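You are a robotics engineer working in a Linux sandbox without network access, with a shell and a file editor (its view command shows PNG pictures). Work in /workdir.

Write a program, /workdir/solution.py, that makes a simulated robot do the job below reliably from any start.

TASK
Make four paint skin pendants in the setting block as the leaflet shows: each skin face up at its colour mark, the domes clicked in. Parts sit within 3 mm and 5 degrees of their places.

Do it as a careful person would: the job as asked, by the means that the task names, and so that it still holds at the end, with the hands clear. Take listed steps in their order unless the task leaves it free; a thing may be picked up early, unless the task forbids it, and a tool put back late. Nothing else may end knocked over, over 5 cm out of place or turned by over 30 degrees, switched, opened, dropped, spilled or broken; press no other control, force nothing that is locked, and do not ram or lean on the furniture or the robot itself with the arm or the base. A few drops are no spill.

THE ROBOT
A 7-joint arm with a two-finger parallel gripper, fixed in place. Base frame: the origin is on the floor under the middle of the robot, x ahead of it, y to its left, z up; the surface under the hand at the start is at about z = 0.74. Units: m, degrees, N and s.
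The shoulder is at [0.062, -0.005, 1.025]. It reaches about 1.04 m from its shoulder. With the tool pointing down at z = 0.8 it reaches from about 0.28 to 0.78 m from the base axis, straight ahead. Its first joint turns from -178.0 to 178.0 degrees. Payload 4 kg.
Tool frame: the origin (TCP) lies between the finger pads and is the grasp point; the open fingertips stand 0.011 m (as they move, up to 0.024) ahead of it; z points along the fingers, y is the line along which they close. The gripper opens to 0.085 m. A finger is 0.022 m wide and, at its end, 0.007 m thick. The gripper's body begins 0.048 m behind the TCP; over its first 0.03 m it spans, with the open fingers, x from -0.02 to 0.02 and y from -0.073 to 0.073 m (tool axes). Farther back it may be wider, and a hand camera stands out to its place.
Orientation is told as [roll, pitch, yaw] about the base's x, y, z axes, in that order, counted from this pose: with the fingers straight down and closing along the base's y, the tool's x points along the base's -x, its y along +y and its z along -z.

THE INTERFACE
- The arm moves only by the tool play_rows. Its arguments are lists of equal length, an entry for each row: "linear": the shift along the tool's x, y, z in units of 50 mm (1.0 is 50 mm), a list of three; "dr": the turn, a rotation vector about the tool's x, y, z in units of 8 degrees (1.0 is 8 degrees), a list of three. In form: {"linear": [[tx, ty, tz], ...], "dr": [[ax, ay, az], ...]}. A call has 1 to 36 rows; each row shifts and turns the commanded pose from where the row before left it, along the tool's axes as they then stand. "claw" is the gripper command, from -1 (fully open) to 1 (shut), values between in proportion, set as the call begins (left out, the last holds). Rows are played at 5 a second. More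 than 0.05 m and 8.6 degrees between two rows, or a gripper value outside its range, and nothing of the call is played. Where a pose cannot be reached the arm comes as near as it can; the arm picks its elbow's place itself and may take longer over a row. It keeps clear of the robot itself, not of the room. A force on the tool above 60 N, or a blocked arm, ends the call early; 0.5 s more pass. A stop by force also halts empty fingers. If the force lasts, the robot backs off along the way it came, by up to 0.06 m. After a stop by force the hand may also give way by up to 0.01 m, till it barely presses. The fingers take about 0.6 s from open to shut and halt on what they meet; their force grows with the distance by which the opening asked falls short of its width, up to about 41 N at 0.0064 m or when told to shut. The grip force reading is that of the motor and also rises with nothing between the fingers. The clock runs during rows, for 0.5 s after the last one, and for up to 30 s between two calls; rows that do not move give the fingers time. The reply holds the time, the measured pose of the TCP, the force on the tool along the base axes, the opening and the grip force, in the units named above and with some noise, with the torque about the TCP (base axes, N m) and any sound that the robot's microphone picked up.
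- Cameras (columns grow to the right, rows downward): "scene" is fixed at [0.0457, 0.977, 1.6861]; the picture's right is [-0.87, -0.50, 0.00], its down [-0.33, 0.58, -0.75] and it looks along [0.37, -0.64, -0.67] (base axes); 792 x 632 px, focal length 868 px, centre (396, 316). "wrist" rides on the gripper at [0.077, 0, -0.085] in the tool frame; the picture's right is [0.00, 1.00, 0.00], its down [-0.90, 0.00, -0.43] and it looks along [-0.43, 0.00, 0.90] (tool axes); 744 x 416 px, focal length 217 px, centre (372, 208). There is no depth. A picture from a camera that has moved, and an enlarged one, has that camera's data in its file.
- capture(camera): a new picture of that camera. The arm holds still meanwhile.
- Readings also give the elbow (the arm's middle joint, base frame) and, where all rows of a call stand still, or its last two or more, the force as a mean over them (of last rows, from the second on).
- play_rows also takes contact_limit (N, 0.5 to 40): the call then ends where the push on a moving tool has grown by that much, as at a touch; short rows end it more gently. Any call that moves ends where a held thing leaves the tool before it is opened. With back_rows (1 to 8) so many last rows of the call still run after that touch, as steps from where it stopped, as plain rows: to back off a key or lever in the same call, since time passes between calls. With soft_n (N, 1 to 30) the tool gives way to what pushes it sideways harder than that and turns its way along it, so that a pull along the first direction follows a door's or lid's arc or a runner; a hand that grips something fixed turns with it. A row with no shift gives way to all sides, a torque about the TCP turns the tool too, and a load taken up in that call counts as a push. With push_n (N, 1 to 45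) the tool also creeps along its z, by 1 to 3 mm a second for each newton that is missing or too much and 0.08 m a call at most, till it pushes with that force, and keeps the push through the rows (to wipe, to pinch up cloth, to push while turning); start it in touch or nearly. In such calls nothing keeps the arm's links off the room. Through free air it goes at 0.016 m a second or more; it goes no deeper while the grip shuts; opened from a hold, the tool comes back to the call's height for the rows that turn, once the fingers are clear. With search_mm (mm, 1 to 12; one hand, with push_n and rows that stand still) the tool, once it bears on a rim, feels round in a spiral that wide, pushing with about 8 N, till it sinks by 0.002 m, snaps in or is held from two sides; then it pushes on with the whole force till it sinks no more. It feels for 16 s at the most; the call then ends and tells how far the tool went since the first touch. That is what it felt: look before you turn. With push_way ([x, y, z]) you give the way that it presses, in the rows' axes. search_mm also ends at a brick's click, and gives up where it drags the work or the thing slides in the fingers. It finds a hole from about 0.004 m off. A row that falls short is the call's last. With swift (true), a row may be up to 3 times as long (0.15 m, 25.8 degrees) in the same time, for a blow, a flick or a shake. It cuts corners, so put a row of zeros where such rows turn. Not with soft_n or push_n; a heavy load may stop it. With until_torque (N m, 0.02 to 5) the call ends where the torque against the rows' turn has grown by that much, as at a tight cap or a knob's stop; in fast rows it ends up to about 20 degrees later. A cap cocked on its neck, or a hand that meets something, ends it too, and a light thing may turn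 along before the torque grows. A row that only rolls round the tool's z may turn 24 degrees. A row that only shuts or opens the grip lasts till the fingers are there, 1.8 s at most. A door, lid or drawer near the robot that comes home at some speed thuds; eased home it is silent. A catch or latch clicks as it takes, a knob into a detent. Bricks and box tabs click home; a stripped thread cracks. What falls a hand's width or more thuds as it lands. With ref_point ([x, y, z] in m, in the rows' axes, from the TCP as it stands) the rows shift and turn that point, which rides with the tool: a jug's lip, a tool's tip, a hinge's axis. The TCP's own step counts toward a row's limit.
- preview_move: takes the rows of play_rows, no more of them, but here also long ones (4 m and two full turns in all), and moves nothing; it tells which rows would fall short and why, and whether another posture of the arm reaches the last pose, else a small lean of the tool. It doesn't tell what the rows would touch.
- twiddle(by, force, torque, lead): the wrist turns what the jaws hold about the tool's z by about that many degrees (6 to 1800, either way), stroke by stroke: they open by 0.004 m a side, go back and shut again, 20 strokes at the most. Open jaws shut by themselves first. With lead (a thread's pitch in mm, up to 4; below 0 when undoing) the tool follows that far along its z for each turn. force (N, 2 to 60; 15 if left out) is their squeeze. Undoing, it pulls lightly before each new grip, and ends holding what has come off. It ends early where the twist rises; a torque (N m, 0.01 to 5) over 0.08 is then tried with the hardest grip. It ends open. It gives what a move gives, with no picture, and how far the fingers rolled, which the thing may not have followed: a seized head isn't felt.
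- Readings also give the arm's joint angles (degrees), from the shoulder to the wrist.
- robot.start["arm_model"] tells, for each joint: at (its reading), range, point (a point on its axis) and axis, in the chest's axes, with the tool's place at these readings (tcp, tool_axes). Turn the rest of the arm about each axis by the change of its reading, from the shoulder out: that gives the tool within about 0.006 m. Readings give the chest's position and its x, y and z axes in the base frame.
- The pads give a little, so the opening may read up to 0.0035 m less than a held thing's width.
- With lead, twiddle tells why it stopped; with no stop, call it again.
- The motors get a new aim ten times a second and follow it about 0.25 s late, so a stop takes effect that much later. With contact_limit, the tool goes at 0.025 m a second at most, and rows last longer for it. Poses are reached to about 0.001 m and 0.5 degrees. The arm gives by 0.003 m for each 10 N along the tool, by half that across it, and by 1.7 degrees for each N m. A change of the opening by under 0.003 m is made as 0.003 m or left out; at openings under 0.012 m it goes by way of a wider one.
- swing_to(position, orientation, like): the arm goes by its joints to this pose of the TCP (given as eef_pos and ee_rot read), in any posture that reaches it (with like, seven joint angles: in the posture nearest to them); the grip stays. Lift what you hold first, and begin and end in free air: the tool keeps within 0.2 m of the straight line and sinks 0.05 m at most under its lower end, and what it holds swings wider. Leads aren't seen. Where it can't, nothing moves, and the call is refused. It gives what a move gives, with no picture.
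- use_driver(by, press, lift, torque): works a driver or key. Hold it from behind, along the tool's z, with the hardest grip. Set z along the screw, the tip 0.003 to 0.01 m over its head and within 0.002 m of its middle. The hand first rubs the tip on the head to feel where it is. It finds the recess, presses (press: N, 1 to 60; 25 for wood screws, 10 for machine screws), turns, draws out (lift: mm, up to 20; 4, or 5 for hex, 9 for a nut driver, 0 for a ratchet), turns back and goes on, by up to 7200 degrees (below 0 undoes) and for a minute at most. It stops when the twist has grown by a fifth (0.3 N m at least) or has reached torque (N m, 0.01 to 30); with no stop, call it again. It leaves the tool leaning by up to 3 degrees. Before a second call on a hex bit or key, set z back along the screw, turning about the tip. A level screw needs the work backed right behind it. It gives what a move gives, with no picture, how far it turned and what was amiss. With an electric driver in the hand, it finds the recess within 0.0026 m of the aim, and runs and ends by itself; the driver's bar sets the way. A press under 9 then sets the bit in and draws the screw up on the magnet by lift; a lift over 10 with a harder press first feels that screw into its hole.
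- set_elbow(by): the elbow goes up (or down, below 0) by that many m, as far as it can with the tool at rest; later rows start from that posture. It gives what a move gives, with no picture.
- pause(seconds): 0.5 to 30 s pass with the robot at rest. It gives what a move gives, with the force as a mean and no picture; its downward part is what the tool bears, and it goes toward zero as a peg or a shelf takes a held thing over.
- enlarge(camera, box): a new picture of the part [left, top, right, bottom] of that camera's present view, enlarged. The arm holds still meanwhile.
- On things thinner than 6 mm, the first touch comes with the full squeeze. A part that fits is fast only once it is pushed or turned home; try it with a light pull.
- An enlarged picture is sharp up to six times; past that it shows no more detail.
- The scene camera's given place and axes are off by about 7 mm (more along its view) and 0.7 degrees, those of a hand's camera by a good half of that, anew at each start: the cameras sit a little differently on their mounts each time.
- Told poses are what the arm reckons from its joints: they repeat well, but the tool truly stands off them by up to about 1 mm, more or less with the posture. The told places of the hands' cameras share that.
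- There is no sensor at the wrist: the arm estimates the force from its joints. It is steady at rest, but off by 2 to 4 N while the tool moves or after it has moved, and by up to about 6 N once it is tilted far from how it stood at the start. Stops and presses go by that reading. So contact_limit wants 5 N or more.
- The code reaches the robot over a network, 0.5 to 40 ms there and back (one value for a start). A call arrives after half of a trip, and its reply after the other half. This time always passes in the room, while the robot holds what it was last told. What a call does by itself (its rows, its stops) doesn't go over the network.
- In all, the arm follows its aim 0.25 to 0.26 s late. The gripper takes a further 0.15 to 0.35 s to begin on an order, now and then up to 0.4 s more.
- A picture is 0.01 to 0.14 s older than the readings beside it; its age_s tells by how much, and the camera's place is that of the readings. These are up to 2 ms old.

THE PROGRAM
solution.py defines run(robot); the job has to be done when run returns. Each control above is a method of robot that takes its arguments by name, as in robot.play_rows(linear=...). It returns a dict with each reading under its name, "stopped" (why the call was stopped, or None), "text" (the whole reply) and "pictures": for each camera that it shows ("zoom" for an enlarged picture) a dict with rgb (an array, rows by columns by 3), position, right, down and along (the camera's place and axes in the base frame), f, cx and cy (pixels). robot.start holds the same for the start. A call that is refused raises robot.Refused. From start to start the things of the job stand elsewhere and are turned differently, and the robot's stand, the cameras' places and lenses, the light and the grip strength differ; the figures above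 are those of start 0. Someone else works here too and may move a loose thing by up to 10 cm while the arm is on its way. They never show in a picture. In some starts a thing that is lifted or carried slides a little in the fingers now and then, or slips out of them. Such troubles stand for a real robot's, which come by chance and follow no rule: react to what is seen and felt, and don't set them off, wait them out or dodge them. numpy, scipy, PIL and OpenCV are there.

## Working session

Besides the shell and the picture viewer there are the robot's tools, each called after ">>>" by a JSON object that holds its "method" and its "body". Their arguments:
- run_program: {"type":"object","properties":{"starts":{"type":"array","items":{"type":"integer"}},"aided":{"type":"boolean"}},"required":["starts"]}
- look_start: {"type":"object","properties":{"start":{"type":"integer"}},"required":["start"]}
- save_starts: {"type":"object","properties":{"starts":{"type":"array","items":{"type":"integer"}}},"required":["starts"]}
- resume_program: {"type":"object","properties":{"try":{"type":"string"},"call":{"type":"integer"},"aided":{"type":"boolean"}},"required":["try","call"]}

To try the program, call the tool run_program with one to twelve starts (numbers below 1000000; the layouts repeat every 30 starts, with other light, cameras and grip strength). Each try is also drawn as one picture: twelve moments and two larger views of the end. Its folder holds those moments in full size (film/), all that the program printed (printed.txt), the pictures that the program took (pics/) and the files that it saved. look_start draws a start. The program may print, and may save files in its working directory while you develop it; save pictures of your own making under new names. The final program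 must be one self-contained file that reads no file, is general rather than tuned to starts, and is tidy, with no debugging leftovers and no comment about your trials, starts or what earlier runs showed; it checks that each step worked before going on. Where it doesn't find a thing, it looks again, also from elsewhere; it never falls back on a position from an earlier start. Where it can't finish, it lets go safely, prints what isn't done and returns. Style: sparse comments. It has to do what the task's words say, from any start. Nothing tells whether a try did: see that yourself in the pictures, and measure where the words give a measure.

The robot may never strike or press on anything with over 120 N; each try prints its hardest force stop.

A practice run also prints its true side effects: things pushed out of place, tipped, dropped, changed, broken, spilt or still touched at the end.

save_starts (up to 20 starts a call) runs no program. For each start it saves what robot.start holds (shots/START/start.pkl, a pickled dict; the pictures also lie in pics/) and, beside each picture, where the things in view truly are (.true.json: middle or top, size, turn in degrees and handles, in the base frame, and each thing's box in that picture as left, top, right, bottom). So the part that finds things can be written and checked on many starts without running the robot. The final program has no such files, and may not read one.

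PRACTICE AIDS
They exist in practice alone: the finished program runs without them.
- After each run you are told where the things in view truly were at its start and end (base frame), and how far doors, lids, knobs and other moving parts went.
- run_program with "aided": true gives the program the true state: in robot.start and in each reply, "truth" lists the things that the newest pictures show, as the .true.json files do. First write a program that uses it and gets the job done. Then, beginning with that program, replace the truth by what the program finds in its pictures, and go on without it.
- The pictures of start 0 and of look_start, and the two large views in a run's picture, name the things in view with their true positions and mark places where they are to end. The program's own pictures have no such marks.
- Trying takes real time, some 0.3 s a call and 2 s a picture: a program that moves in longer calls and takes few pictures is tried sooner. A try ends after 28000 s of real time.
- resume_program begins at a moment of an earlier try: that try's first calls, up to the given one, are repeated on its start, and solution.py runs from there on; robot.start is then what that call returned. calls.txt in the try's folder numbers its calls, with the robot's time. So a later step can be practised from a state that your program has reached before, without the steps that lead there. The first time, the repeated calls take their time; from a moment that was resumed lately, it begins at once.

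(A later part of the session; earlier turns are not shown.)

>>> {"method": "run_program", "body": {"starts": [67,68,69,70,71,72,73,74,75,76], "aided": true}}

```text
start 67: the program ran to its end; ended at 939 s after 781 calls; force stops 0; side effects: none; picture: runs/020_start67/film.png
truly, at the start (base frame, m): setting block middle [0.578, 0.09, 0.753], turned -104.0 degrees; pendant tray middle [0.482, 0.275, 0.753], turned -64.0 degrees; pink paint skin disc middle [0.587, -0.093, 0.76], turned -90.0 degrees; pendant tray middle [0.62, 0.263, 0.754], turned 76.0 degrees; blue paint skin disc middle [0.522, -0.155, 0.76], turned -90.0 degrees; pendant tray middle [0.598, 0.359, 0.754], turned -111.0 degrees; orange paint skin disc middle [0.587, -0.155, 0.76], turned -90.0 degrees; pendant tray middle [0.634, 0.425, 0.752], turned -138.0 degrees; green paint skin disc middle [0.522, -0.093, 0.76], turned -90.0 degrees; clear dome middle [0.54, -0.245, 0.755], turned -169.0 degrees; clear dome middle [0.478, -0.278, 0.753], turned -84.0 degrees; clear dome middle [0.587, -0.218, 0.755], turned -90.0 degrees; clear dome middle [0.587, -0.279, 0.755], turned -90.0 degrees; paint skin board middle [0.557, -0.183, 0.749], turned -90.0 degrees; pendant leaflet middle [0.812, 0.091, 0.873], turned -89.0 degrees
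truly, at the end (base frame, m): setting block middle [0.578, 0.09, 0.753], turned -104.0 degrees; pendant tray middle [0.612, 0.172, 0.769], turned -104.0 degrees; pendant tray middle [0.598, 0.115, 0.769], turned -104.0 degrees; pendant tray middle [0.584, 0.059, 0.769], turned -104.0 degrees; pendant tray middle [0.57, 0.002, 0.769], turned -104.0 degrees; green paint skin disc middle [0.567, 0.003, 0.768], turned -112.0 degrees; clear dome middle [0.594, 0.116, 0.776], turned 162.0 degrees; clear dome middle [0.566, 0.003, 0.776], turned -84.0 degrees; clear dome middle [0.608, 0.173, 0.776], turned -82.0 degrees; clear dome middle [0.58, 0.06, 0.776], turned -74.0 degrees; paint skin board middle [0.557, -0.183, 0.749], turned -90.0 degrees; pendant leaflet middle [0.812, 0.091, 0.873], turned -89.0 degrees; pendant tray board middle [0.557, 0.347, 0.744], turned -90.0 degrees
733 Pendant 2, click: the dome sits askew.
939 end, 781 calls, real 486 s

start 68: the program ran to its end; ended at 2157 s after 1782 calls; force stops 0; side effects: none; picture: runs/020_start68/film.png
truly, at the start (base frame, m): setting block middle [0.593, 0.198, 0.753], turned -64.0 degrees; pendant tray middle [0.529, 0.372, 0.752], turned -111.0 degrees; pink paint skin disc middle [0.614, 0.005, 0.76], turned -84.0 degrees; pendant tray middle [0.564, 0.499, 0.754], turned 77.0 degrees; blue paint skin disc middle [0.557, -0.064, 0.76], turned -84.0 degrees; pendant tray middle [0.608, 0.387, 0.754], turned -43.0 degrees; orange paint skin disc middle [0.621, -0.057, 0.76], turned -84.0 degrees; pendant tray middle [0.692, 0.489, 0.75], turned -69.0 degrees; green paint skin disc middle [0.55, -0.002, 0.76], turned -84.0 degrees; clear dome middle [0.563, -0.126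, 0.755], turned -84.0 degrees; clear dome middle [0.629, -0.216, 0.753], turned -170.0 degrees; clear dome middle [0.665, -0.126, 0.755], turned -149.0 degrees; clear dome middle [0.682, -0.178, 0.753], turned 86.0 degrees; pendant tray board middle [0.607, 0.447, 0.744], turned -90.0 degrees
truly, at the end (base frame, m): setting block middle [0.593, 0.198, 0.753], turned -64.0 degrees; pendant tray middle [0.568, 0.282, 0.769], turned -65.0 degrees; pendant tray middle [0.618, 0.178, 0.769], turned -64.0 degrees; pendant tray middle [0.593, 0.23, 0.769], turned -64.0 degrees; orange paint skin disc middle [0.615, 0.176, 0.768], turned -52.0 degrees; pendant tray middle [0.642, 0.125, 0.769], turned -64.0 degrees; green paint skin disc middle [0.639, 0.123, 0.768], turned -58.0 degrees; clear dome middle [0.567, 0.072, 0.746], turned -15.0 degrees; clear dome middle [0.615, 0.176, 0.776], turned -54.0 degrees; clear dome middle [0.564, 0.28, 0.776], turned -51.0 degrees; clear dome middle [0.589, 0.228, 0.776], turned 145.0 degrees; paint skin board middle [0.594, -0.088, 0.749], turned -84.0 degrees; pendant leaflet middle [0.883, 0.196, 0.873], turned -104.0 degrees; pendant tray board middle [0.607, 0.447, 0.744], turned -90.0 degrees
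309 Pendant 4, tray: a tray is no longer where it was.
542 Pendant 1, dome: a dome slipped from the fingers.
604 Pendant 1, dome: the dome does not go in.
1162 Pendant 4, dome: no dome is to be found.
1613 Pendant 4, dome: no dome is to be found.
2124 Pendant 4, dome: no dome is to be found.
2157 Not done: pendant 4 lacks dome, click, last look
2157 end, 1782 calls, real 983 s

start 69: the program ran to its end; ended at 782 s after 688 calls; force stops 0; side effects: none; picture: runs/020_start69/film.png
truly, at the start (base frame, m): setting block middle [0.511, 0.219, 0.753], turned 25.0 degrees; pendant tray middle [0.528, 0.431, 0.754], turned -90.0 degrees; pink paint skin disc middle [0.595, 0.063, 0.76], turned -89.0 degrees; pendant tray middle [0.478, 0.604, 0.75], turned 45.0 degrees; blue paint skin disc middle [0.531, -0.001, 0.76], turned -89.0 degrees; pendant tray middle [0.586, 0.51, 0.754], turned 108.0 degrees; orange paint skin disc middle [0.596, 0.001, 0.76], turned -89.0 degrees; pendant tray middle [0.572, 0.601, 0.753], turned 132.0 degrees; green paint skin disc middle [0.53, 0.061, 0.76], turned -89.0 degrees; clear dome middle [0.507, -0.073, 0.755], turned 65.0 degrees; clear dome middle [0.515, -0.137, 0.755], turned 22.0 degrees; clear dome middle [0.581, -0.064, 0.755], turned 120.0 degrees; clear dome middle [0.616, -0.126, 0.755], turned -108.0 degrees; paint skin board middle [0.567, -0.028, 0.749], turned -89.0 degrees; pair of blue shorts middle [0.833, -0.183, 0.773], its own corners (two of the hem, then the upper outer ends) [[0.879, -0.194, 0.741], [0.87, -0.064, 0.741], [0.766, -0.065, 0.746], [0.74, -0.213, 0.742]], the middle of its top edge [0.813, -0.108, 0.741], 18% lying open
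truly, at the end (base frame, m): setting block middle [0.512, 0.219, 0.753], turned 25.0 degrees; pendant tray middle [0.428, 0.194, 0.769], turned 25.0 degrees; pendant tray middle [0.533, 0.243, 0.769], turned 25.0 degrees; pendant tray middle [0.481, 0.218, 0.769], turned 26.0 degrees; pendant tray middle [0.586, 0.268, 0.769], turned 26.0 degrees; clear dome middle [0.43, 0.19, 0.776], turned -173.0 degrees; clear dome middle [0.588, 0.264, 0.776], turned 152.0 degrees; clear dome middle [0.483, 0.214, 0.776], turned -117.0 degrees; clear dome middle [0.535, 0.24, 0.776], turned -159.0 degrees; paint skin board middle [0.567, -0.028, 0.749], turned -89.0 degrees; pendant leaflet middle [0.797, 0.246, 0.873], turned -81.0 degrees; pendant tray board middle [0.552, 0.502, 0.744], turned -89.0 degrees
782 end, 688 calls, real 431 s

start 70: the program ran to its end; ended at 879 s after 744 calls; force stops 0; side effects: none; picture: runs/020_start70/film.png
truly, at the start (base frame, m): setting block middle [0.608, 0.147, 0.753], turned 173.0 degrees; pendant tray middle [0.561, 0.322, 0.754], turned -62.0 degrees; pink paint skin disc middle [0.633, -0.035, 0.76], turned -87.0 degrees; pendant tray middle [0.607, 0.477, 0.754], turned 167.0 degrees; blue paint skin disc middle [0.571, -0.1, 0.76], turned -87.0 degrees; pendant tray middle [0.674, 0.494, 0.754], turned 39.0 degrees; orange paint skin disc middle [0.636, -0.097, 0.76], turned -87.0 degrees; pendant tray middle [0.566, 0.38, 0.754], turned 89.0 degrees; green paint skin disc middle [0.569, -0.038, 0.76], turned -87.0 degrees; clear dome middle [0.532, -0.181, 0.753], turned 177.0 degrees; clear dome middle [0.536, -0.249, 0.753], turned -80.0 degrees; clear dome middle [0.661, -0.156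, 0.755], turned 30.0 degrees; clear dome middle [0.655, -0.225, 0.755], turned -71.0 degrees; pendant tray board middle [0.625, 0.403, 0.744], turned -94.0 degrees
truly, at the end (base frame, m): setting block middle [0.608, 0.147, 0.753], turned 173.0 degrees; pendant tray middle [0.694, 0.123, 0.769], turned 172.0 degrees; pendant tray middle [0.579, 0.138, 0.769], turned 172.0 degrees; pendant tray middle [0.521, 0.145, 0.769], turned 172.0 degrees; pendant tray middle [0.636, 0.131, 0.769], turned 172.0 degrees; clear dome middle [0.637, 0.135, 0.776], turned -91.0 degrees; clear dome middle [0.522, 0.15, 0.776], turned 19.0 degrees; clear dome middle [0.694, 0.128, 0.776], turned 128.0 degrees; clear dome middle [0.579, 0.142, 0.776], turned 34.0 degrees; paint skin board middle [0.608, -0.127, 0.749], turned -87.0 degrees; pendant tray board middle [0.625, 0.403, 0.744], turned -94.0 degrees; pendant leaflet middle [0.871, 0.131, 0.873], turned -90.0 degrees
879 end, 744 calls, real 474 s

start 71: the program ran to its end; ended at 1187 s after 1020 calls; force stops 0; side effects: none; picture: runs/020_start71/film.png
truly, at the start (base frame, m): setting block middle [0.414, -0.428, 0.753], turned -39.0 degrees; pendant tray middle [0.505, -0.246, 0.753], turned 173.0 degrees; pink paint skin disc middle [0.314, -0.587, 0.76], turned -135.0 degrees; pendant tray middle [0.695, -0.222, 0.754], turned -176.0 degrees; blue paint skin disc middle [0.224, -0.585, 0.76], turned -135.0 degrees; pendant tray middle [0.583, -0.381, 0.751], turned 38.0 degrees; orange paint skin disc middle [0.27, -0.631, 0.76], turned -135.0 degrees; pendant tray middle [0.642, -0.164, 0.754], turned 1.0 degrees; green paint skin disc middle [0.268, -0.541, 0.76], turned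 -135.0 degrees; clear dome middle [0.179, -0.629, 0.755], turned -135.0 degrees; clear dome middle [0.148, -0.665, 0.755], turned 26.0 degrees; clear dome middle [0.225, -0.675, 0.755], turned -135.0 degrees; clear dome middle [0.16, -0.728, 0.755], turned 155.0 degrees; paint skin board middle [0.229, -0.629, 0.749], turned -135.0 degrees
truly, at the end (base frame, m): setting block middle [0.414, -0.428, 0.753], turned -39.0 degrees; pendant tray middle [0.49, -0.474, 0.769], turned -38.0 degrees; pendant tray middle [0.445, -0.438, 0.769], turned -39.0 degrees; pendant tray middle [0.356, -0.364, 0.769], turned -40.0 degrees; pendant tray middle [0.401, -0.4, 0.769], turned -39.0 degrees; clear dome middle [0.353, -0.367, 0.776], turned 178.0 degrees; clear dome middle [0.442, -0.441, 0.776], turned -22.0 degrees; clear dome middle [0.398, -0.404, 0.776], turned 170.0 degrees; clear dome middle [0.487, -0.478, 0.776], turned 61.0 degrees; paint skin board middle [0.229, -0.63, 0.749], turned -135.0 degrees; pendant leaflet middle [0.596, -0.678, 0.873], turned -135.0 degrees; pendant tray board middle [0.604, -0.255, 0.744], turned -135.0 degrees
503 Pendant 1, skin: no square grip on a skin.
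691 Pendant 2, skin: no square grip on a skin.
889 Pendant 4, skin: no square grip on a skin.
1186 end, 1020 calls, real 606 s

start 72: the program ran to its end; ended at 1568 s after 1330 calls; force stops 0; side effects: none; picture: runs/020_start72/film.png
truly, at the start (base frame, m): setting block middle [0.618, 0.153, 0.753], turned -128.0 degrees; pendant tray middle [0.604, 0.396, 0.754], turned 30.0 degrees; pink paint skin disc middle [0.688, -0.039, 0.76], turned -93.0 degrees; pendant tray middle [0.586, 0.47, 0.754], turned 91.0 degrees; blue paint skin disc middle [0.62, -0.097, 0.76], turned -93.0 degrees; pendant tray middle [0.72, 0.333, 0.754], turned 150.0 degrees; orange paint skin disc middle [0.685, -0.101, 0.76], turned -93.0 degrees; pendant tray middle [0.707, 0.47, 0.754], turned 179.0 degrees; green paint skin disc middle [0.624, -0.036, 0.76], turned -93.0 degrees; clear dome middle [0.575, -0.127, 0.753], turned 167.0 degrees; clear dome middle [0.614, -0.221, 0.755], turned -93.0 degrees; clear dome middle [0.733, -0.113, 0.753], turned -84.0 degrees; clear dome middle [0.721, -0.234, 0.755], turned 57.0 degrees; paint skin board middle [0.654, -0.127, 0.749], turned -93.0 degrees; pendant tray board middle [0.659, 0.398, 0.744], turned -89.0 degrees
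truly, at the end (base frame, m): setting block middle [0.618, 0.153, 0.753], turned -128.0 degrees; pendant tray middle [0.647, 0.169, 0.769], turned -128.0 degrees; pendant tray middle [0.611, 0.123, 0.769], turned -128.0 degrees; pendant tray middle [0.576, 0.077, 0.769], turned -128.0 degrees; clear dome middle [0.608, 0.126, 0.776], turned -110.0 degrees; clear dome middle [0.643, 0.172, 0.776], turned -141.0 degrees; clear dome middle [0.572, 0.08, 0.776], turned -175.0 degrees; paint skin board middle [0.654, -0.127, 0.749], turned -93.0 degrees
326 Pendant 4, tray: a tray slipped from the fingers.
645 Pendant 4, skin: no square grip on a skin.
831 Pendant 2, click: the dome is not in its tray.
900 Pendant 2, dome: the dome does not go in.
960 Pendant 2, dome: the dome does not go in.
1019 Pendant 2, dome: the dome does not go in.
1080 Pendant 2, dome: the dome does not go in.
1138 Pendant 2, dome: the dome does not go in.
1197 Pendant 2, dome: the dome does not go in.
1255 Pendant 2, dome: the dome does not go in.
1315 Pendant 2, dome: the dome does not go in.
1378 Pendant 2, dome: the dome does not go in.
1436 Pendant 2, dome: the dome does not go in.
1568 Not done: pendant 2 lacks dome, click, last look
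1568 end, 1330 calls, real 766 s

start 73: the program ran to its end; ended at 850 s after 735 calls; force stops 0; side effects: none; picture: runs/020_start73/film.png
truly, at the start (base frame, m): setting block middle [0.514, 0.227, 0.753], turned -176.0 degrees; pendant tray middle [0.482, 0.411, 0.751], turned 55.0 degrees; pink paint skin disc middle [0.587, 0.007, 0.76], turned -90.0 degrees; pendant tray middle [0.597, 0.532, 0.754], turned -172.0 degrees; blue paint skin disc middle [0.522, -0.055, 0.76], turned -90.0 degrees; pendant tray middle [0.622, 0.455, 0.754], turned -151.0 degrees; orange paint skin disc middle [0.587, -0.055, 0.76], turned -90.0 degrees; pendant tray middle [0.501, 0.489, 0.754], turned -162.0 degrees; green paint skin disc middle [0.522, 0.007, 0.76], turned -90.0 degrees; clear dome middle [0.515, -0.134, 0.755], turned 43.0 degrees; clear dome middle [0.508, -0.2, 0.755], turned -64.0 degrees; clear dome middle [0.587, -0.118, 0.755], turned -90.0 degrees; clear dome middle [0.591, -0.212, 0.754], turned 68.0 degrees; pendant tray board middle [0.564, 0.439, 0.744], turned -88.0 degrees
truly, at the end (base frame, m): setting block middle [0.514, 0.227, 0.753], turned -176.0 degrees; pendant tray middle [0.603, 0.223, 0.769], turned -176.0 degrees; pendant tray middle [0.43, 0.208, 0.769], turned -176.0 degrees; pendant tray middle [0.545, 0.218, 0.769], turned -177.0 degrees; pendant tray middle [0.487, 0.212, 0.769], turned -176.0 degrees; clear dome middle [0.545, 0.222, 0.776], turned 152.0 degrees; clear dome middle [0.487, 0.217, 0.776], turned 53.0 degrees; clear dome middle [0.603, 0.227, 0.776], turned 15.0 degrees; clear dome middle [0.429, 0.213, 0.776], turned -170.0 degrees; paint skin board middle [0.557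, -0.083, 0.749], turned -90.0 degrees; pendant leaflet middle [0.777, 0.184, 0.873], turned -90.0 degrees; pendant tray board middle [0.564, 0.439, 0.744], turned -88.0 degrees
232 Pendant 2, tray: a tray slipped from the fingers.
252 Pendant 2, tray: a tray is no longer where it was.
638 Pendant 1, click: the dome did not click.
850 end, 735 calls, real 462 s

start 74: the program ran to its end; ended at 897 s after 768 calls; force stops 0; side effects: none; picture: runs/020_start74/film.png
truly, at the start (base frame, m): setting block middle [0.657, 0.194, 0.753], turned 66.0 degrees; pendant tray middle [0.535, 0.397, 0.754], turned 154.0 degrees; pink paint skin disc middle [0.637, 0.007, 0.76], turned -90.0 degrees; pendant tray middle [0.631, 0.55, 0.753], turned 163.0 degrees; blue paint skin disc middle [0.572, -0.055, 0.76], turned -90.0 degrees; pendant tray middle [0.656, 0.414, 0.754], turned -174.0 degrees; orange paint skin disc middle [0.637, -0.055, 0.76], turned -90.0 degrees; pendant tray middle [0.682, 0.476, 0.752], turned 177.0 degrees; green paint skin disc middle [0.572, 0.007, 0.76], turned -90.0 degrees; clear dome middle [0.572, -0.118, 0.755], turned -90.0 degrees; clear dome middle [0.558, -0.176, 0.755], turned 180.0 degrees; clear dome middle [0.686, -0.154, 0.753], turned -11.0 degrees; clear dome middle [0.637, -0.179, 0.755], turned -90.0 degrees; paint skin board middle [0.607, -0.083, 0.749], turned -90.0 degrees
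truly, at the end (base frame, m): setting block middle [0.657, 0.194, 0.753], turned 66.0 degrees; pendant tray middle [0.611, 0.12, 0.769], turned 66.0 degrees; pendant tray middle [0.682, 0.28, 0.769], turned 67.0 degrees; pendant tray middle [0.635, 0.173, 0.769], turned 66.0 degrees; pendant tray middle [0.659, 0.226, 0.769], turned 66.0 degrees; clear dome middle [0.615, 0.119, 0.776], turned -100.0 degrees; clear dome middle [0.686, 0.278, 0.776], turned 171.0 degrees; clear dome middle [0.639, 0.171, 0.776], turned -52.0 degrees; clear dome middle [0.663, 0.224, 0.776], turned -100.0 degrees; pendant leaflet middle [0.901, 0.166, 0.873], turned -84.0 degrees; paint skin board middle [0.607, -0.083, 0.749], turned -90.0 degrees; pendant tray board middle [0.603, 0.453, 0.744], turned -94.0 degrees
336 Pendant 3, tray: a tray is no longer where it was.
897 end, 768 calls, real 481 s

start 75: the program ran to its end; ended at 798 s after 690 calls; force stops 0; side effects: none; picture: runs/020_start75/film.png
truly, at the start (base frame, m): setting block middle [0.51, 0.2, 0.753], turned -80.0 degrees; pendant tray middle [0.551, 0.412, 0.754], turned -124.0 degrees; pink paint skin disc middle [0.585, 0.017, 0.76], turned -91.0 degrees; pendant tray middle [0.535, 0.492, 0.754], turned -173.0 degrees; blue paint skin disc middle [0.519, -0.044, 0.76], turned -91.0 degrees; pendant tray middle [0.638, 0.411, 0.75], turned -164.0 degrees; orange paint skin disc middle [0.584, -0.045, 0.76], turned -91.0 degrees; pendant tray middle [0.61, 0.508, 0.754], turned -115.0 degrees; green paint skin disc middle [0.52, 0.018, 0.76], turned -91.0 degrees; clear dome middle [0.498, -0.114, 0.755], turned -84.0 degrees; clear dome middle [0.485, -0.167, 0.755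], turned -15.0 degrees; clear dome middle [0.609, -0.107, 0.755], turned 72.0 degrees; clear dome middle [0.608, -0.204, 0.753], turned -116.0 degrees; pendant tray board middle [0.552, 0.461, 0.744], turned -86.0 degrees; paint skin board middle [0.554, -0.072, 0.749], turned -91.0 degrees
truly, at the end (base frame, m): setting block middle [0.51, 0.2, 0.753], turned -80.0 degrees; pendant tray middle [0.507, 0.289, 0.769], turned -81.0 degrees; pendant tray middle [0.528, 0.174, 0.769], turned -80.0 degrees; pendant tray middle [0.519, 0.231, 0.769], turned -80.0 degrees; pendant tray middle [0.538, 0.117, 0.769], turned -80.0 degrees; clear dome middle [0.503, 0.288, 0.776], turned -70.0 degrees; clear dome middle [0.524, 0.174, 0.776], turned 18.0 degrees; clear dome middle [0.514, 0.23, 0.776], turned 89.0 degrees; clear dome middle [0.534, 0.116, 0.776], turned -26.0 degrees; paint skin board middle [0.554, -0.072, 0.749], turned -91.0 degrees; pendant leaflet middle [0.838, 0.203, 0.873], turned -79.0 degrees
798 end, 690 calls, real 424 s

start 76: the program ran to its end; ended at 890 s after 779 calls; force stops 0; side effects: none; picture: runs/020_start76/film.png
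truly, at the start (base frame, m): setting block middle [0.562, 0.254, 0.753], turned -44.0 degrees; pendant tray middle [0.688, 0.506, 0.751], turned 50.0 degrees; pink paint skin disc middle [0.621, 0.051, 0.76], turned -86.0 degrees; pendant tray middle [0.583, 0.428, 0.754], turned 133.0 degrees; blue paint skin disc middle [0.56, -0.015, 0.76], turned -86.0 degrees; pendant tray middle [0.658, 0.431, 0.754], turned -87.0 degrees; orange paint skin disc middle [0.625, -0.011, 0.76], turned -86.0 degrees; pendant tray middle [0.656, 0.58, 0.754], turned -62.0 degrees; green paint skin disc middle [0.556, 0.046, 0.76], turned -86.0 degrees; clear dome middle [0.533, -0.091, 0.755], turned 62.0 degrees; clear dome middle [0.569, -0.139, 0.755], turned -86.0 degrees; clear dome middle [0.579, -0.057, 0.755], turned -177.0 degrees; clear dome middle [0.671, -0.166, 0.753], turned 152.0 degrees; pendant tray board middle [0.607, 0.497, 0.744], turned -90.0 degrees
truly, at the end (base frame, m): setting block middle [0.563, 0.254, 0.753], turned -44.0 degrees; pendant tray middle [0.593, 0.244, 0.769], turned -43.0 degrees; pendant tray middle [0.509, 0.324, 0.769], turned -43.0 degrees; pendant tray middle [0.551, 0.284, 0.769], turned -44.0 degrees; pendant tray middle [0.635, 0.204, 0.769], turned -43.0 degrees; clear dome middle [0.548, 0.281, 0.776], turned 133.0 degrees; clear dome middle [0.59, 0.24, 0.776], turned -25.0 degrees; clear dome middle [0.506, 0.321, 0.776], turned -122.0 degrees; clear dome middle [0.632, 0.201, 0.776], turned 154.0 degrees; paint skin board middle [0.597, -0.041, 0.749], turned -86.0 degrees; pendant leaflet middle [0.863, 0.193, 0.873], turned -82.0 degrees; pendant tray board middle [0.607, 0.497, 0.744], turned -90.0 degrees; pair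 of blue shorts middle [0.883, -0.184, 0.773], its own corners (two of the hem, then the upper outer ends) [[0.929, -0.194, 0.741], [0.92, -0.065, 0.741], [0.816, -0.066, 0.746], [0.79, -0.214, 0.742]], the middle of its top edge [0.863, -0.108, 0.741], 18% lying open
261 Pendant 2, tray: the tray does not go in.
698 Pendant 2, click: the dome sits askew.
890 end, 779 calls, real 480 s
```

```bash
cd /workdir/dev; python summ.py 020
```

```text
020_start67 picks 17 aside 4 ident 17 (1 none) min id 0.48 0.76 pick 0.00 0.00 bring 0.73 0.91 rev 0.65 0.82 loop 0.8 snaps 4 err 2.1 retouch ['#379x2'] askew 2 noblock 0
    moved {} leaflet clear 21 @623 fence err 1 mm -0 deg [' 13 spots, boards [[190.0, 148.0], [142.0, 250.0]]']
     #588 dome 0.40/0.56 d[-2.7 -0.1  2.4] t1
     #622 dome 0.44/0.58 d[ 0.6  0.3 -0.2] t12
     #651 dome 0.37/0.55 d[-2.3 -0.2  2. ] t1
      732.8 #612 >>> Pendant 2, click: the dome sits askew.
020_start68 picks 17 aside 4 ident 51 (31 none) min id 0.47 0.74 pick 0.00 0.00 bring 0.71 0.86 rev 0.68 0.83 loop 0.8 snaps 3 err 2.6 retouch ['#477x2', '#556x6'] askew 0 noblock 0
    moved {} leaflet clear -4 @1550 fence err -1 mm 0 deg [' 12 spots, boards [[144.0, 188.0], [146.0, 250.0]]', ' 1 spots, boards [[146.0, 188.0], [148.0, 252.0]]', ' 2 spots, boards [[146.0, 188.0]]', ' 28 spots, boards [[146.0, 188.0], [148.0, 252.0]]']
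      308.6 #288 >>> Pendant 4, tray: a tray is no longer where it was.
      541.6 #503 >>> Pendant 1, dome: a dome slipped from the fingers.
      603.9 #554 >>> Pendant 1, dome: the dome does not go in.
     1076.5 #915    !  ['out of reach, approached as far as the arm can: row 5 (row 5: joint 4 at its end (1 is at the shoulder); short'] [138.5  87.3 924.
     1162.2 #989 >>> Pendant 4, dome: no dome is to be found.
     1538.2 #1251    !  ["out of reach, approached as far as the arm can: row 6 (row 6: the arm would meet the robot's body; short by 0."] [161.4  56.  926
     1565.1 #1269    !  ["out of reach, approached as far as the arm can: row 6 (row 6: the arm would meet the robot's body; short by 0."] [164.3 -57.8 925
     1567.2 #1272    !  ['out of reach, approached as far as the arm can: row 1 (row 1: joint 4 at its end (1 is at the shoulder); short'] [164.3 -57.8 925
     1568.9 #1275    !  ['out of reach, approached as far as the arm can: row 1 (row 1: joint 4 at its end (1 is at the shoulder); short'] [164.3 -57.8 925
     1570.7 #1278    !  ['out of reach, approached as far as the arm can: row 1 (row 1: joint 4 at its end (1 is at the shoulder); short'] [164.3 -57.8 925
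     1572.6 #1281    !  ["out of reach, approached as far as the arm can: row 1 (row 1: the arm would meet the robot's body; short by 0."] [164.3 -57.8 925
     1574.7 #1284    !  ["out of reach, approached as far as the arm can: row 1 (row 1: the arm would meet the robot's body; short by 0."] [164.3 -57.8 925
     1576.7 #1287    !  ["out of reach, approached as far as the arm can: row 1 (row 1: the arm would meet the robot's body; short by 0."] [165.5 -57.8 925
     1612.6 #1322 >>> Pendant 4, dome: no dome is to be found.
     2124.3 #1745 >>> Pendant 4, dome: no dome is to be found.
     2157.2 #1782 >>> Not done: pendant 4 lacks dome, click, last look
020_start69 picks 14 aside 2 ident 14 (0 none) min id 0.45 0.86 pick 0.00 0.00 bring 0.68 0.92 rev 0.64 0.85 loop 1.1 snaps 4 err 1.5 retouch [] askew 0 noblock 0
    moved {} leaflet clear 43 @222 fence err -2 mm -0 deg [' 12 spots, boards [[146.0, 190.0], [148.0, 252.0]]']
020_start70 picks 17 aside 5 ident 17 (0 none) min id 0.46 0.78 pick 0.00 0.00 bring 0.71 0.62 rev 0.72 0.71 loop 1.4 snaps 4 err 1.2 retouch ['#412x2'] askew 0 noblock 0
    moved {} leaflet clear 40 @170 fence err -0 mm 0 deg [' 12 spots, boards [[186.0, 144.0], [148.0, 254.0]]']
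020_start71 picks 27 aside 15 ident 28 (1 none) min id 0.47 0.89 pick 0.00 0.00 bring 0.67 0.92 rev 0.69 0.87 loop 1.4 snaps 4 err 1.9 retouch ['#649x2'] askew 0 noblock 0
    moved {} leaflet clear 77 @329 fence err -2 mm -1 deg [' 12 spots, boards [[188.0, 146.0], [252.0, 146.0]]']
      503.1 #442 >>> Pendant 1, skin: no square grip on a skin.
      691.0 #595 >>> Pendant 2, skin: no square grip on a skin.
      889.3 #760 >>> Pendant 4, skin: no square grip on a skin.
020_start72 picks 30 aside 18 ident 31 (1 none) min id 0.44 0.90 pick 0.00 0.00 bring 0.71 0.72 rev 0.66 0.72 loop 0.6 snaps 4 err 1.8 retouch ['#776x6', '#825x6', '#874x6', '#923x6', '#972x6', '#1021x6', '#1070x6', '#1119x6', '#1168x6', '#1217x6'] askew 0 noblock 0
    moved {} leaflet clear 43 @372 fence err -2 mm 1 deg [' 13 spots, boards [[188.0, 136.0], [252.0, 148.0]]']
      325.9 #298 >>> Pendant 4, tray: a tray slipped from the fingers.
      645.4 #562 >>> Pendant 4, skin: no square grip on a skin.
      830.7 #715 >>> Pendant 2, click: the dome is not in its tray.
      900.4 #774 >>> Pendant 2, dome: the dome does not go in.
      959.5 #823 >>> Pendant 2, dome: the dome does not go in.
     1019.1 #872 >>> Pendant 2, dome: the dome does not go in.
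     1079.8 #921 >>> Pendant 2, dome: the dome does not go in.
     1138.4 #970 >>> Pendant 2, dome: the dome does not go in.
     1196.6 #1019 >>> Pendant 2, dome: the dome does not go in.
     1254.6 #1068 >>> Pendant 2, dome: the dome does not go in.
     1315.4 #1117 >>> Pendant 2, dome: the dome does not go in.
     1377.6 #1166 >>> Pendant 2, dome: the dome does not go in.
     1436.1 #1215 >>> Pendant 2, dome: the dome does not go in.
     1568.0 #1330 >>> Not done: pendant 2 lacks dome, click, last look
020_start73 picks 16 aside 2 ident 16 (0 none) min id 0.47 0.82 pick 0.00 0.00 bring 0.71 0.88 rev 0.65 0.76 loop 1.2 snaps 4 err 1.7 retouch ['#533x3'] askew 0 noblock 0
    moved {} leaflet clear 35 @201 fence err 1 mm 0 deg [' 12 spots, boards [[146.0, 192.0], [148.0, 250.0]]']
     #530 dome 0.30/0.46 d[-0.2 -0.7  6.2] t9
      232.0 #204 >>> Pendant 2, tray: a tray slipped from the fingers.
      252.1 #221 >>> Pendant 2, tray: a tray is no longer where it was.
      638.1 #554 >>> Pendant 1, click: the dome did not click.
020_start74 picks 18 aside 5 ident 18 (0 none) min id 0.49 0.85 pick 0.00 0.00 bring 0.70 0.88 rev 0.70 0.86 loop 0.9 snaps 4 err 1.2 retouch [] askew 0 noblock 0
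    moved {} leaflet clear 31 @694 fence err -2 mm -0 deg [' 12 spots, boards [[190.0, 146.0], [148.0, 254.0]]']
      335.6 #292 >>> Pendant 3, tray: a tray is no longer where it was.
020_start75 picks 14 aside 2 ident 14 (0 none) min id 0.50 0.89 pick 0.00 0.00 bring 0.71 0.87 rev 0.70 0.83 loop 0.6 snaps 4 err 1.4 retouch [] askew 0 noblock 0
    moved {} leaflet clear 67 @221 fence err -2 mm -0 deg [' 12 spots, boards [[146.0, 190.0], [252.0, 150.0]]']
020_start76 picks 17 aside 4 ident 16 (0 none) min id 0.49 0.89 pick 0.00 0.00 bring 0.71 0.88 rev 0.64 0.81 loop 1.1 snaps 4 err 1.3 retouch ['#231x6'] askew 2 noblock 0
    moved {} leaflet clear 55 @201 fence err 1 mm 0 deg [' 12 spots, boards [[190.0, 150.0], [150.0, 258.0]]']
     #584 dome 0.41/0.55 d[-1.8 -0.3  1.5] t2
      261.2 #229 >>> Pendant 2, tray: the tray does not go in.
      697.9 #608 >>> Pendant 2, click: the dome sits askew.
```

```bash
cd /workdir/dev; wc -l src/*.py; cat src/a_head.py src/b_arm.py src/c_view.py
```

```text
   98 src/a_head.py
  125 src/b_arm.py
  113 src/c_view.py
  113 src/d_models.py
  190 src/e_parts.py
  113 src/f_table.py
   71 src/g_eyes.py
  216 src/h_bench.py
  178 src/i_hand.py
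  243 src/j_job.py
 1460 total
"""Makes four paint skin pendants in the setting block: trays, then skins, then domes."""
import copy

import cv2
import numpy as np
from scipy import ndimage
from scipy.spatial.transform import Rotation

MM = 0.001
UP = np.array([0.0, 0.0, 1.0])
TOOL_DOWN = np.diag([-1.0, 1.0, -1.0])
CAMERA_AT = np.array([0.077, 0.0, -0.085])
CAMERA_AXES = np.array([[0.0, -0.9031, -0.4295], [1.0, 0.0, 0.0], [0.0, -0.4295, 0.9031]])
WRIST_BEHIND = 0.3095
WRIST_REACH = 0.722
MAX_SPIN = 150.0
FULL_OPEN = 85 * MM
HAND_CORNERS = np.array([(100, 25, -75), (100, -25, -75), (20, 73, -48), (20, -73, -48), (-20, 73, -48),
                         (-20, -73, -48), (-45, 0, -130), (-45, 0, -310), (45, 0, -310), (0, 45, -310),
                         (0, -45, -310)]) * MM

TABLE_Z = 0.74
BOARD_Z = TABLE_Z + 8.7 * MM
BLOCK_Z = TABLE_Z + 24 * MM
TRAVEL_Z = TABLE_Z + 0.085
NEAR_ZONE = 0.55
NO_FENCE = np.zeros(3), 1.0
STANDPOINTS = ((0.185, 0.03, 0), (0.185, -0.03, 0.08), (0.185, -0.03, -0.08))


class Trouble(Exception):
    """A step did not work."""


class Missing(Trouble):
    """A search of the whole table has not turned up a part."""


class Lost(Trouble):
    """A part has gone astray somewhere along a way."""

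    def __init__(self, why, way):
        super().__init__(why)
        self.way = way


def unit(v):
    return v / np.maximum(np.linalg.norm(v, axis=-1, keepdims=True), 1e-12)


def wrap(degrees):
    return (degrees + 180.0) % 360.0 - 180.0


def turn(vector):
    return Rotation.from_rotvec(vector).as_matrix()


def turn_z(degrees):
    return turn(UP * np.radians(degrees))


def heading(v):
    return np.degrees(np.arctan2(v[1], v[0]))


def towards(degrees):
    a = np.radians(degrees)
    return np.stack([np.cos(a), np.sin(a), np.zeros_like(a)], -1)


def at_height(p, z):
    return np.array([p[0], p[1], z])


def apart(a, b):
    return float(np.hypot(a[0] - b[0], a[1] - b[1]))


def ring_round(p, radius):
    """Points that frame a thing of this radius."""
    ring = p + radius * towards(np.arange(0, 360, 30.0))
    return np.vstack([ring, ring + 10 * MM * UP])


def lean_of(axis):
    """The shortest rotation vector that takes the vertical to this axis."""
    return unit(np.cross(UP, axis)) * np.arccos(np.clip(axis[2], -1, 1))


def tilt_of(axis):
    return np.degrees(np.arccos(np.clip(axis[2], -1, 1)))


def tip_ahead(opening):
    """How far the fingertips stand ahead of the TCP at this opening."""
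    return np.sqrt(0.05715 ** 2 - (opening / 2 - 0.0065) ** 2) - 0.033


class Arm:
    """Absolute moves. Spin is the hand's turn from having its camera on the far side."""

    def __init__(self, robot):
        self.robot = robot
        self.shoulder = np.array(robot.start["chest position"]) + robot.start["arm_model"]["point"][1]
        self.read(robot.start)
        self.aim, self.aim_rot = self.pos, self.rot
        self.opening, self.fence = None, NO_FENCE

    def read(self, reply):
        self.pos = np.array(reply["eef_pos"], float)
        self.rot = Rotation.from_euler("xyz", reply["ee_rot"], degrees=True).as_matrix() @ TOOL_DOWN
        self.gap = reply["finger_gap"]
        self.force = np.array(reply["contact_force"], float)
        self.roll_joint = reply["joint angles"][6]
        self.text = reply["text"]
        self.rested = False

    def rest(self):
        """Lets the arm come to rest, and keeps the record of its aim from drifting."""
        if not self.rested:
            self.read(self.robot.pause(seconds=0.5))
            self.rested = True
            error, twist = self.pos - self.aim, Rotation.from_matrix(self.rot @ self.aim_rot.T).as_rotvec()
            self.aim = self.aim + error * (1 if np.linalg.norm(error) > 1.5 * MM else 0.4)
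            self.aim_rot = turn(twist * (1 if np.linalg.norm(twist) > np.radians(1) else 0.2)) @ self.aim_rot

    def bearing(self, p):
        return heading(p - self.shoulder)

    def attitude(self, p, spin=0.0, lean=0.0):
        outward = turn(np.array([0.0, -np.radians(lean), 0.0]))
        return turn_z(self.bearing(p)) @ outward @ turn_z(spin + 180) @ TOOL_DOWN

    def spin_of(self, p, rot):
        upright = turn(-lean_of(-rot[:, 2])) @ rot
        return wrap(heading(upright[:, 0]) - self.bearing(p))

    def reaches(self, p, rot):
        stretch = np.linalg.norm(p - WRIST_BEHIND * rot[:, 2] - self.shoulder)
        return 0.3 < stretch < WRIST_REACH and abs(self.spin_of(p, rot)) <= MAX_SPIN

    def crowding(self, p, rot):
        """How far the hand intrudes on the plane of the leaflet, which leans away from its foot."""
        corners, (normal, distance) = p + HAND_CORNERS @ rot.T, self.fence
        return max((corners @ normal - distance - 0.45 * (corners[:, 2] - TABLE_Z)).max() + 20 * MM, 0)

    def plan(self, poses, step):
        """Rows through the poses; the wrist turns the way that keeps it off its end stop."""
        p, rot = self.aim, self.aim_rot
        spin = self.roll_joint + wrap(self.spin_of(p, rot) - self.roll_joint)
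        linear, dr = [], []
        for goal, goal_rot in poses:
            goal_spin = self.spin_of(goal, goal_rot)
            p0, lean0, yaw0 = p, lean_of(-rot[:, 2]), spin + self.bearing(p)
            lean1, yaw1 = lean_of(-goal_rot[:, 2]), goal_spin + self.bearing(goal)
            angle = abs(yaw1 - yaw0) + np.degrees(np.linalg.norm(lean1 - lean0))
            count = int(np.ceil(max(np.linalg.norm(goal - p0) / step, angle / 8, 1)))
            for t in np.arange(1, count + 1) / count:
                q = p0 + t * (goal - p0)
                q_rot = turn(lean0 + t * (lean1 - lean0)) @ turn_z(yaw0 + t * (yaw1 - yaw0) + 180) @ TOOL_DOWN
                linear.append((rot.T @ (q - p) / 0.05).tolist())
                dr.append((Rotation.from_matrix(rot.T @ q_rot).as_rotvec(degrees=True) / 8).tolist())
                p, rot = q, q_rot
            spin = goal_spin
        return linear, dr

    def follow(self, poses, step=0.04, **options):
        """Plays the way through the poses and tells whether it got to the end."""
        linear, dr = self.plan(poses, step)
        for i in range(0, len(linear), 36):
            reply = self.robot.play_rows(linear=linear[i:i + 36], dr=dr[i:i + 36], **options)
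            self.read(reply)
            if reply["stopped"] or "out of reach" in self.text:
                self.aim, self.aim_rot = self.pos, self.rot
                return False
        self.aim, self.aim_rot = poses[-1]
        return True

    def move(self, p, rot=None, **options):
        return self.follow([(p, self.aim_rot if rot is None else rot)], **options)

    def travel(self, p, rot, height=TRAVEL_Z):
        """Up to the given height, across, and down to the pose."""
        poses = []
        if self.aim[2] < height - MM:
            poses += [(at_height(self.aim, height), self.aim_rot)] * 2
        if p[2] < height - MM:
            poses += [(at_height(p, height), rot)] * 2
        return self.follow(poses + [(p, rot)])

    def feel(self, way, step=MM):
        """Goes that way till it touches something, and tells whether it did."""
        start, rot = self.aim, self.aim_rot
        touched = not self.move(start + way, step=step, contact_limit=6)
        if "row's line" in self.text:
            self.aim, self.aim_rot = start + unit(way) * (unit(way) @ (self.pos - start)), rot
        return touched

    def land(self):
        """Goes down in small steps till the fingertips rest lightly on something."""
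        unloaded = self.force[2]
        for _ in range(9):
            self.move(self.aim - 0.8 * MM * UP)
            if self.force[2] > unloaded + 3:
                return

    def set_opening(self, opening):
        if opening != self.opening:
            claw = float(np.clip(1 - 2 * opening / FULL_OPEN, -1, 1))
            self.read(self.robot.play_rows(linear=[[0, 0, 0]], dr=[[0, 0, 0]], claw=claw))
            self.opening = opening

    def camera_pose(self, eye, lean):
        """The tool pose that puts the camera at the eye point. It leans out as far as reach demands,
        and stands back as far as the leaflet does."""
        for back in np.arange(0, 0.15, 0.015):
            for angle in np.arange(lean + 200 * back, 45, 2.0):
                rot = self.attitude(eye, 0.0, angle)
                p = eye - rot @ CAMERA_AT - back * towards(self.bearing(eye))
                if self.reaches(p, rot) and not self.crowding(p, rot):
                    return p, rot
        return None

class View:
    """A wrist picture, with the camera's told pose corrected by the mount's error."""

    def __init__(self, picture, tool_pos, gap, mount):
        self.rgb = np.ascontiguousarray(picture["rgb"][..., :3], np.float32)
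        self.smooth = cv2.GaussianBlur(self.rgb, (0, 0), 0.8)
        self.f = picture["f"]
        self.centre = np.array([picture["cx"], picture["cy"]])
        axes = np.array([picture["right"], picture["down"], picture["along"]], float).T
        self.told_axes = Rotation.from_matrix(axes).as_matrix()
        self.tool_pos, self.tool_rot, self.gap = tool_pos, self.told_axes @ CAMERA_AXES.T, gap
        self.told_eye = tool_pos + self.tool_rot @ CAMERA_AT
        self.valid = np.ones(self.rgb.shape[:2], np.uint8)
        self.set_mount(mount)

    def set_mount(self, mount):
        self.eye = self.told_eye + self.tool_rot @ mount[:3]
        self.axes = self.told_axes @ turn(mount[3:])

    def project(self, points):
        q = (points - self.eye) @ self.axes
        return self.centre + self.f * q[..., :2] / np.maximum(q[..., 2:], 1e-3)

    def trace(self, points, tangents):
        """Pixels and unit normals of a curve. Run anticlockwise, its normals point outward."""
        uv = self.project(points)
        along = unit(self.project(points + 1e-4 * tangents) - uv)
        return uv, np.stack([-along[..., 1], along[..., 0]], -1)

    def inside(self, uv, margin=2):
        height, width = self.rgb.shape[:2]
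        return ((uv[..., 0] > margin) & (uv[..., 0] < width - margin)
                & (uv[..., 1] > margin) & (uv[..., 1] < height - margin))

    def clear_of_hand(self, uv):
        """Which pixels show neither a finger nor the gripper's body."""
        rays = np.concatenate([(uv - self.centre) / self.f, np.ones_like(uv[..., :1])], -1) @ self.axes.T
        rays, eye = rays @ self.tool_rot, (self.eye - self.tool_pos) @ self.tool_rot
        hit = eye + rays * (tip_ahead(self.gap) - eye[2]) / np.maximum(rays[..., 2:], 1e-3)
        between = (np.abs(hit[..., 1]) < self.gap / 2 - 0.7 * MM) & (hit[..., 0] > -0.035)
        return (hit[..., 0] > 12 * MM) | between

    def matrix(self):
        """Takes directions in the base frame to pixel indices."""
        cx, cy = self.centre - 0.5
        return np.array([[self.f, 0, cx], [0, self.f, cy], [0, 0, 1]]) @ self.axes.T

    def from_above(self, middle, count, step):
        """The same sight redrawn as a square plan of the level through the middle: x right, y up."""
        plan = copy.copy(self)
        plan.axes, plan.f = np.diag([1.0, -1.0, -1.0]), (self.eye[2] - middle[2]) / step
        plan.centre = count / 2 - (middle - self.eye)[:2] * (1, -1) / step
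        warp = self.matrix() @ np.linalg.inv(plan.matrix())
        flags = cv2.INTER_LINEAR | cv2.WARP_INVERSE_MAP
        plan.smooth = cv2.warpPerspective(self.smooth, warp, (count, count), None, flags, cv2.BORDER_REPLICATE)
        plan.valid = cv2.warpPerspective(self.valid, warp, (count, count), None, flags)
        plan.rgb = plan.smooth
        return plan


def sample(image, uv):
    maps = (uv.reshape(-1, uv.shape[-2], 2) - 0.5).astype(np.float32)
    values = cv2.remap(image, maps, None, cv2.INTER_LINEAR, borderMode=cv2.BORDER_REPLICATE)
    return values.reshape(uv.shape[:-1] + image.shape[2:])


def nearest_edges(view, uv, normal, sign, reach):
    """For each point the offset to the best edge along its normal, and that edge's strength.
    Sign 1 wants it brighter behind the normal, -1 darker, 0 takes any change of colour."""
    steps = np.arange(-reach - 1, reach + 1.01, 0.5)
    profile = sample(view.smooth, uv[:, None] + steps[None, :, None] * normal[:, None])
    slope = profile[:, :-2] - profile[:, 2:]
    steps = steps[1:-1]
    strength = np.where(sign[:, None] == 0, np.sqrt((slope ** 2).mean(-1)), sign[:, None] * slope.mean(-1))
    middle = strength[:, 1:-1]
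    peak = (middle >= strength[:, :-2]) & (middle > strength[:, 2:]) & (middle > 0)
    merit = peak * np.sqrt(np.abs(middle)) * np.exp(-(steps[1:-1] / reach) ** 2)
    best = merit.argmax(1) + 1
    rows = np.arange(len(uv))
    a, b, c = (strength[rows, best + k] for k in (-1, 0, 1))
    offset = steps[best] + 0.25 * np.clip((a - c) / np.minimum(a - 2 * b + c, -1e-6), -1, 1)
    return offset, np.where(merit.max(1) > 0, b, 0.0)


def fit_edges(views, outline, x, spread, reaches, faint=2.0):
    """Draws a model onto the pictures' edges. outline(x, view) gives pixels, normals, signs and
    weights; spread tells how far each parameter may stray. Returns the parameters and the share
    of the outline that lies on an edge."""
    start, spread = np.array(x, float), np.asarray(spread, float)
    x, count, share = start.copy(), len(start), 0.0
    for reach in reaches:
        jacobians, offsets, weights, total = [], [], [], 0.0
        for view in views:
            uv, normal, sign, weight = outline(x, view)
            weight = weight * view.inside(uv)
            offset, strength = nearest_edges(view, uv, normal, sign, reach)
            shifted = [outline(x + 1e-3 * step, view)[0] - uv for step in np.diag(spread)]
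            jacobians.append(1e3 * np.einsum("knc,nc->nk", np.array(shifted), normal))
            offsets.append(offset)
            weights.append(weight * (strength > faint))
            total += weight.sum()
        jacobian, offset, weight = np.vstack(jacobians), np.concatenate(offsets), np.concatenate(weights)
        strayed = (x - start) / spread
        step = np.zeros(count)
        for width in np.geomspace(reach, max(reach / 5, 0.6), 5):
            w = weight / (1 + ((offset - jacobian @ step) / width) ** 2) ** 2
            step = np.linalg.solve(jacobian.T @ (w[:, None] * jacobian) + np.eye(count),
                                   jacobian.T @ (w * offset) - strayed)
        x = x + step * spread
        share = (weight * (np.abs(offset - jacobian @ step) < 1.2)).sum() / max(total, 1e-6)
    return x, share
```

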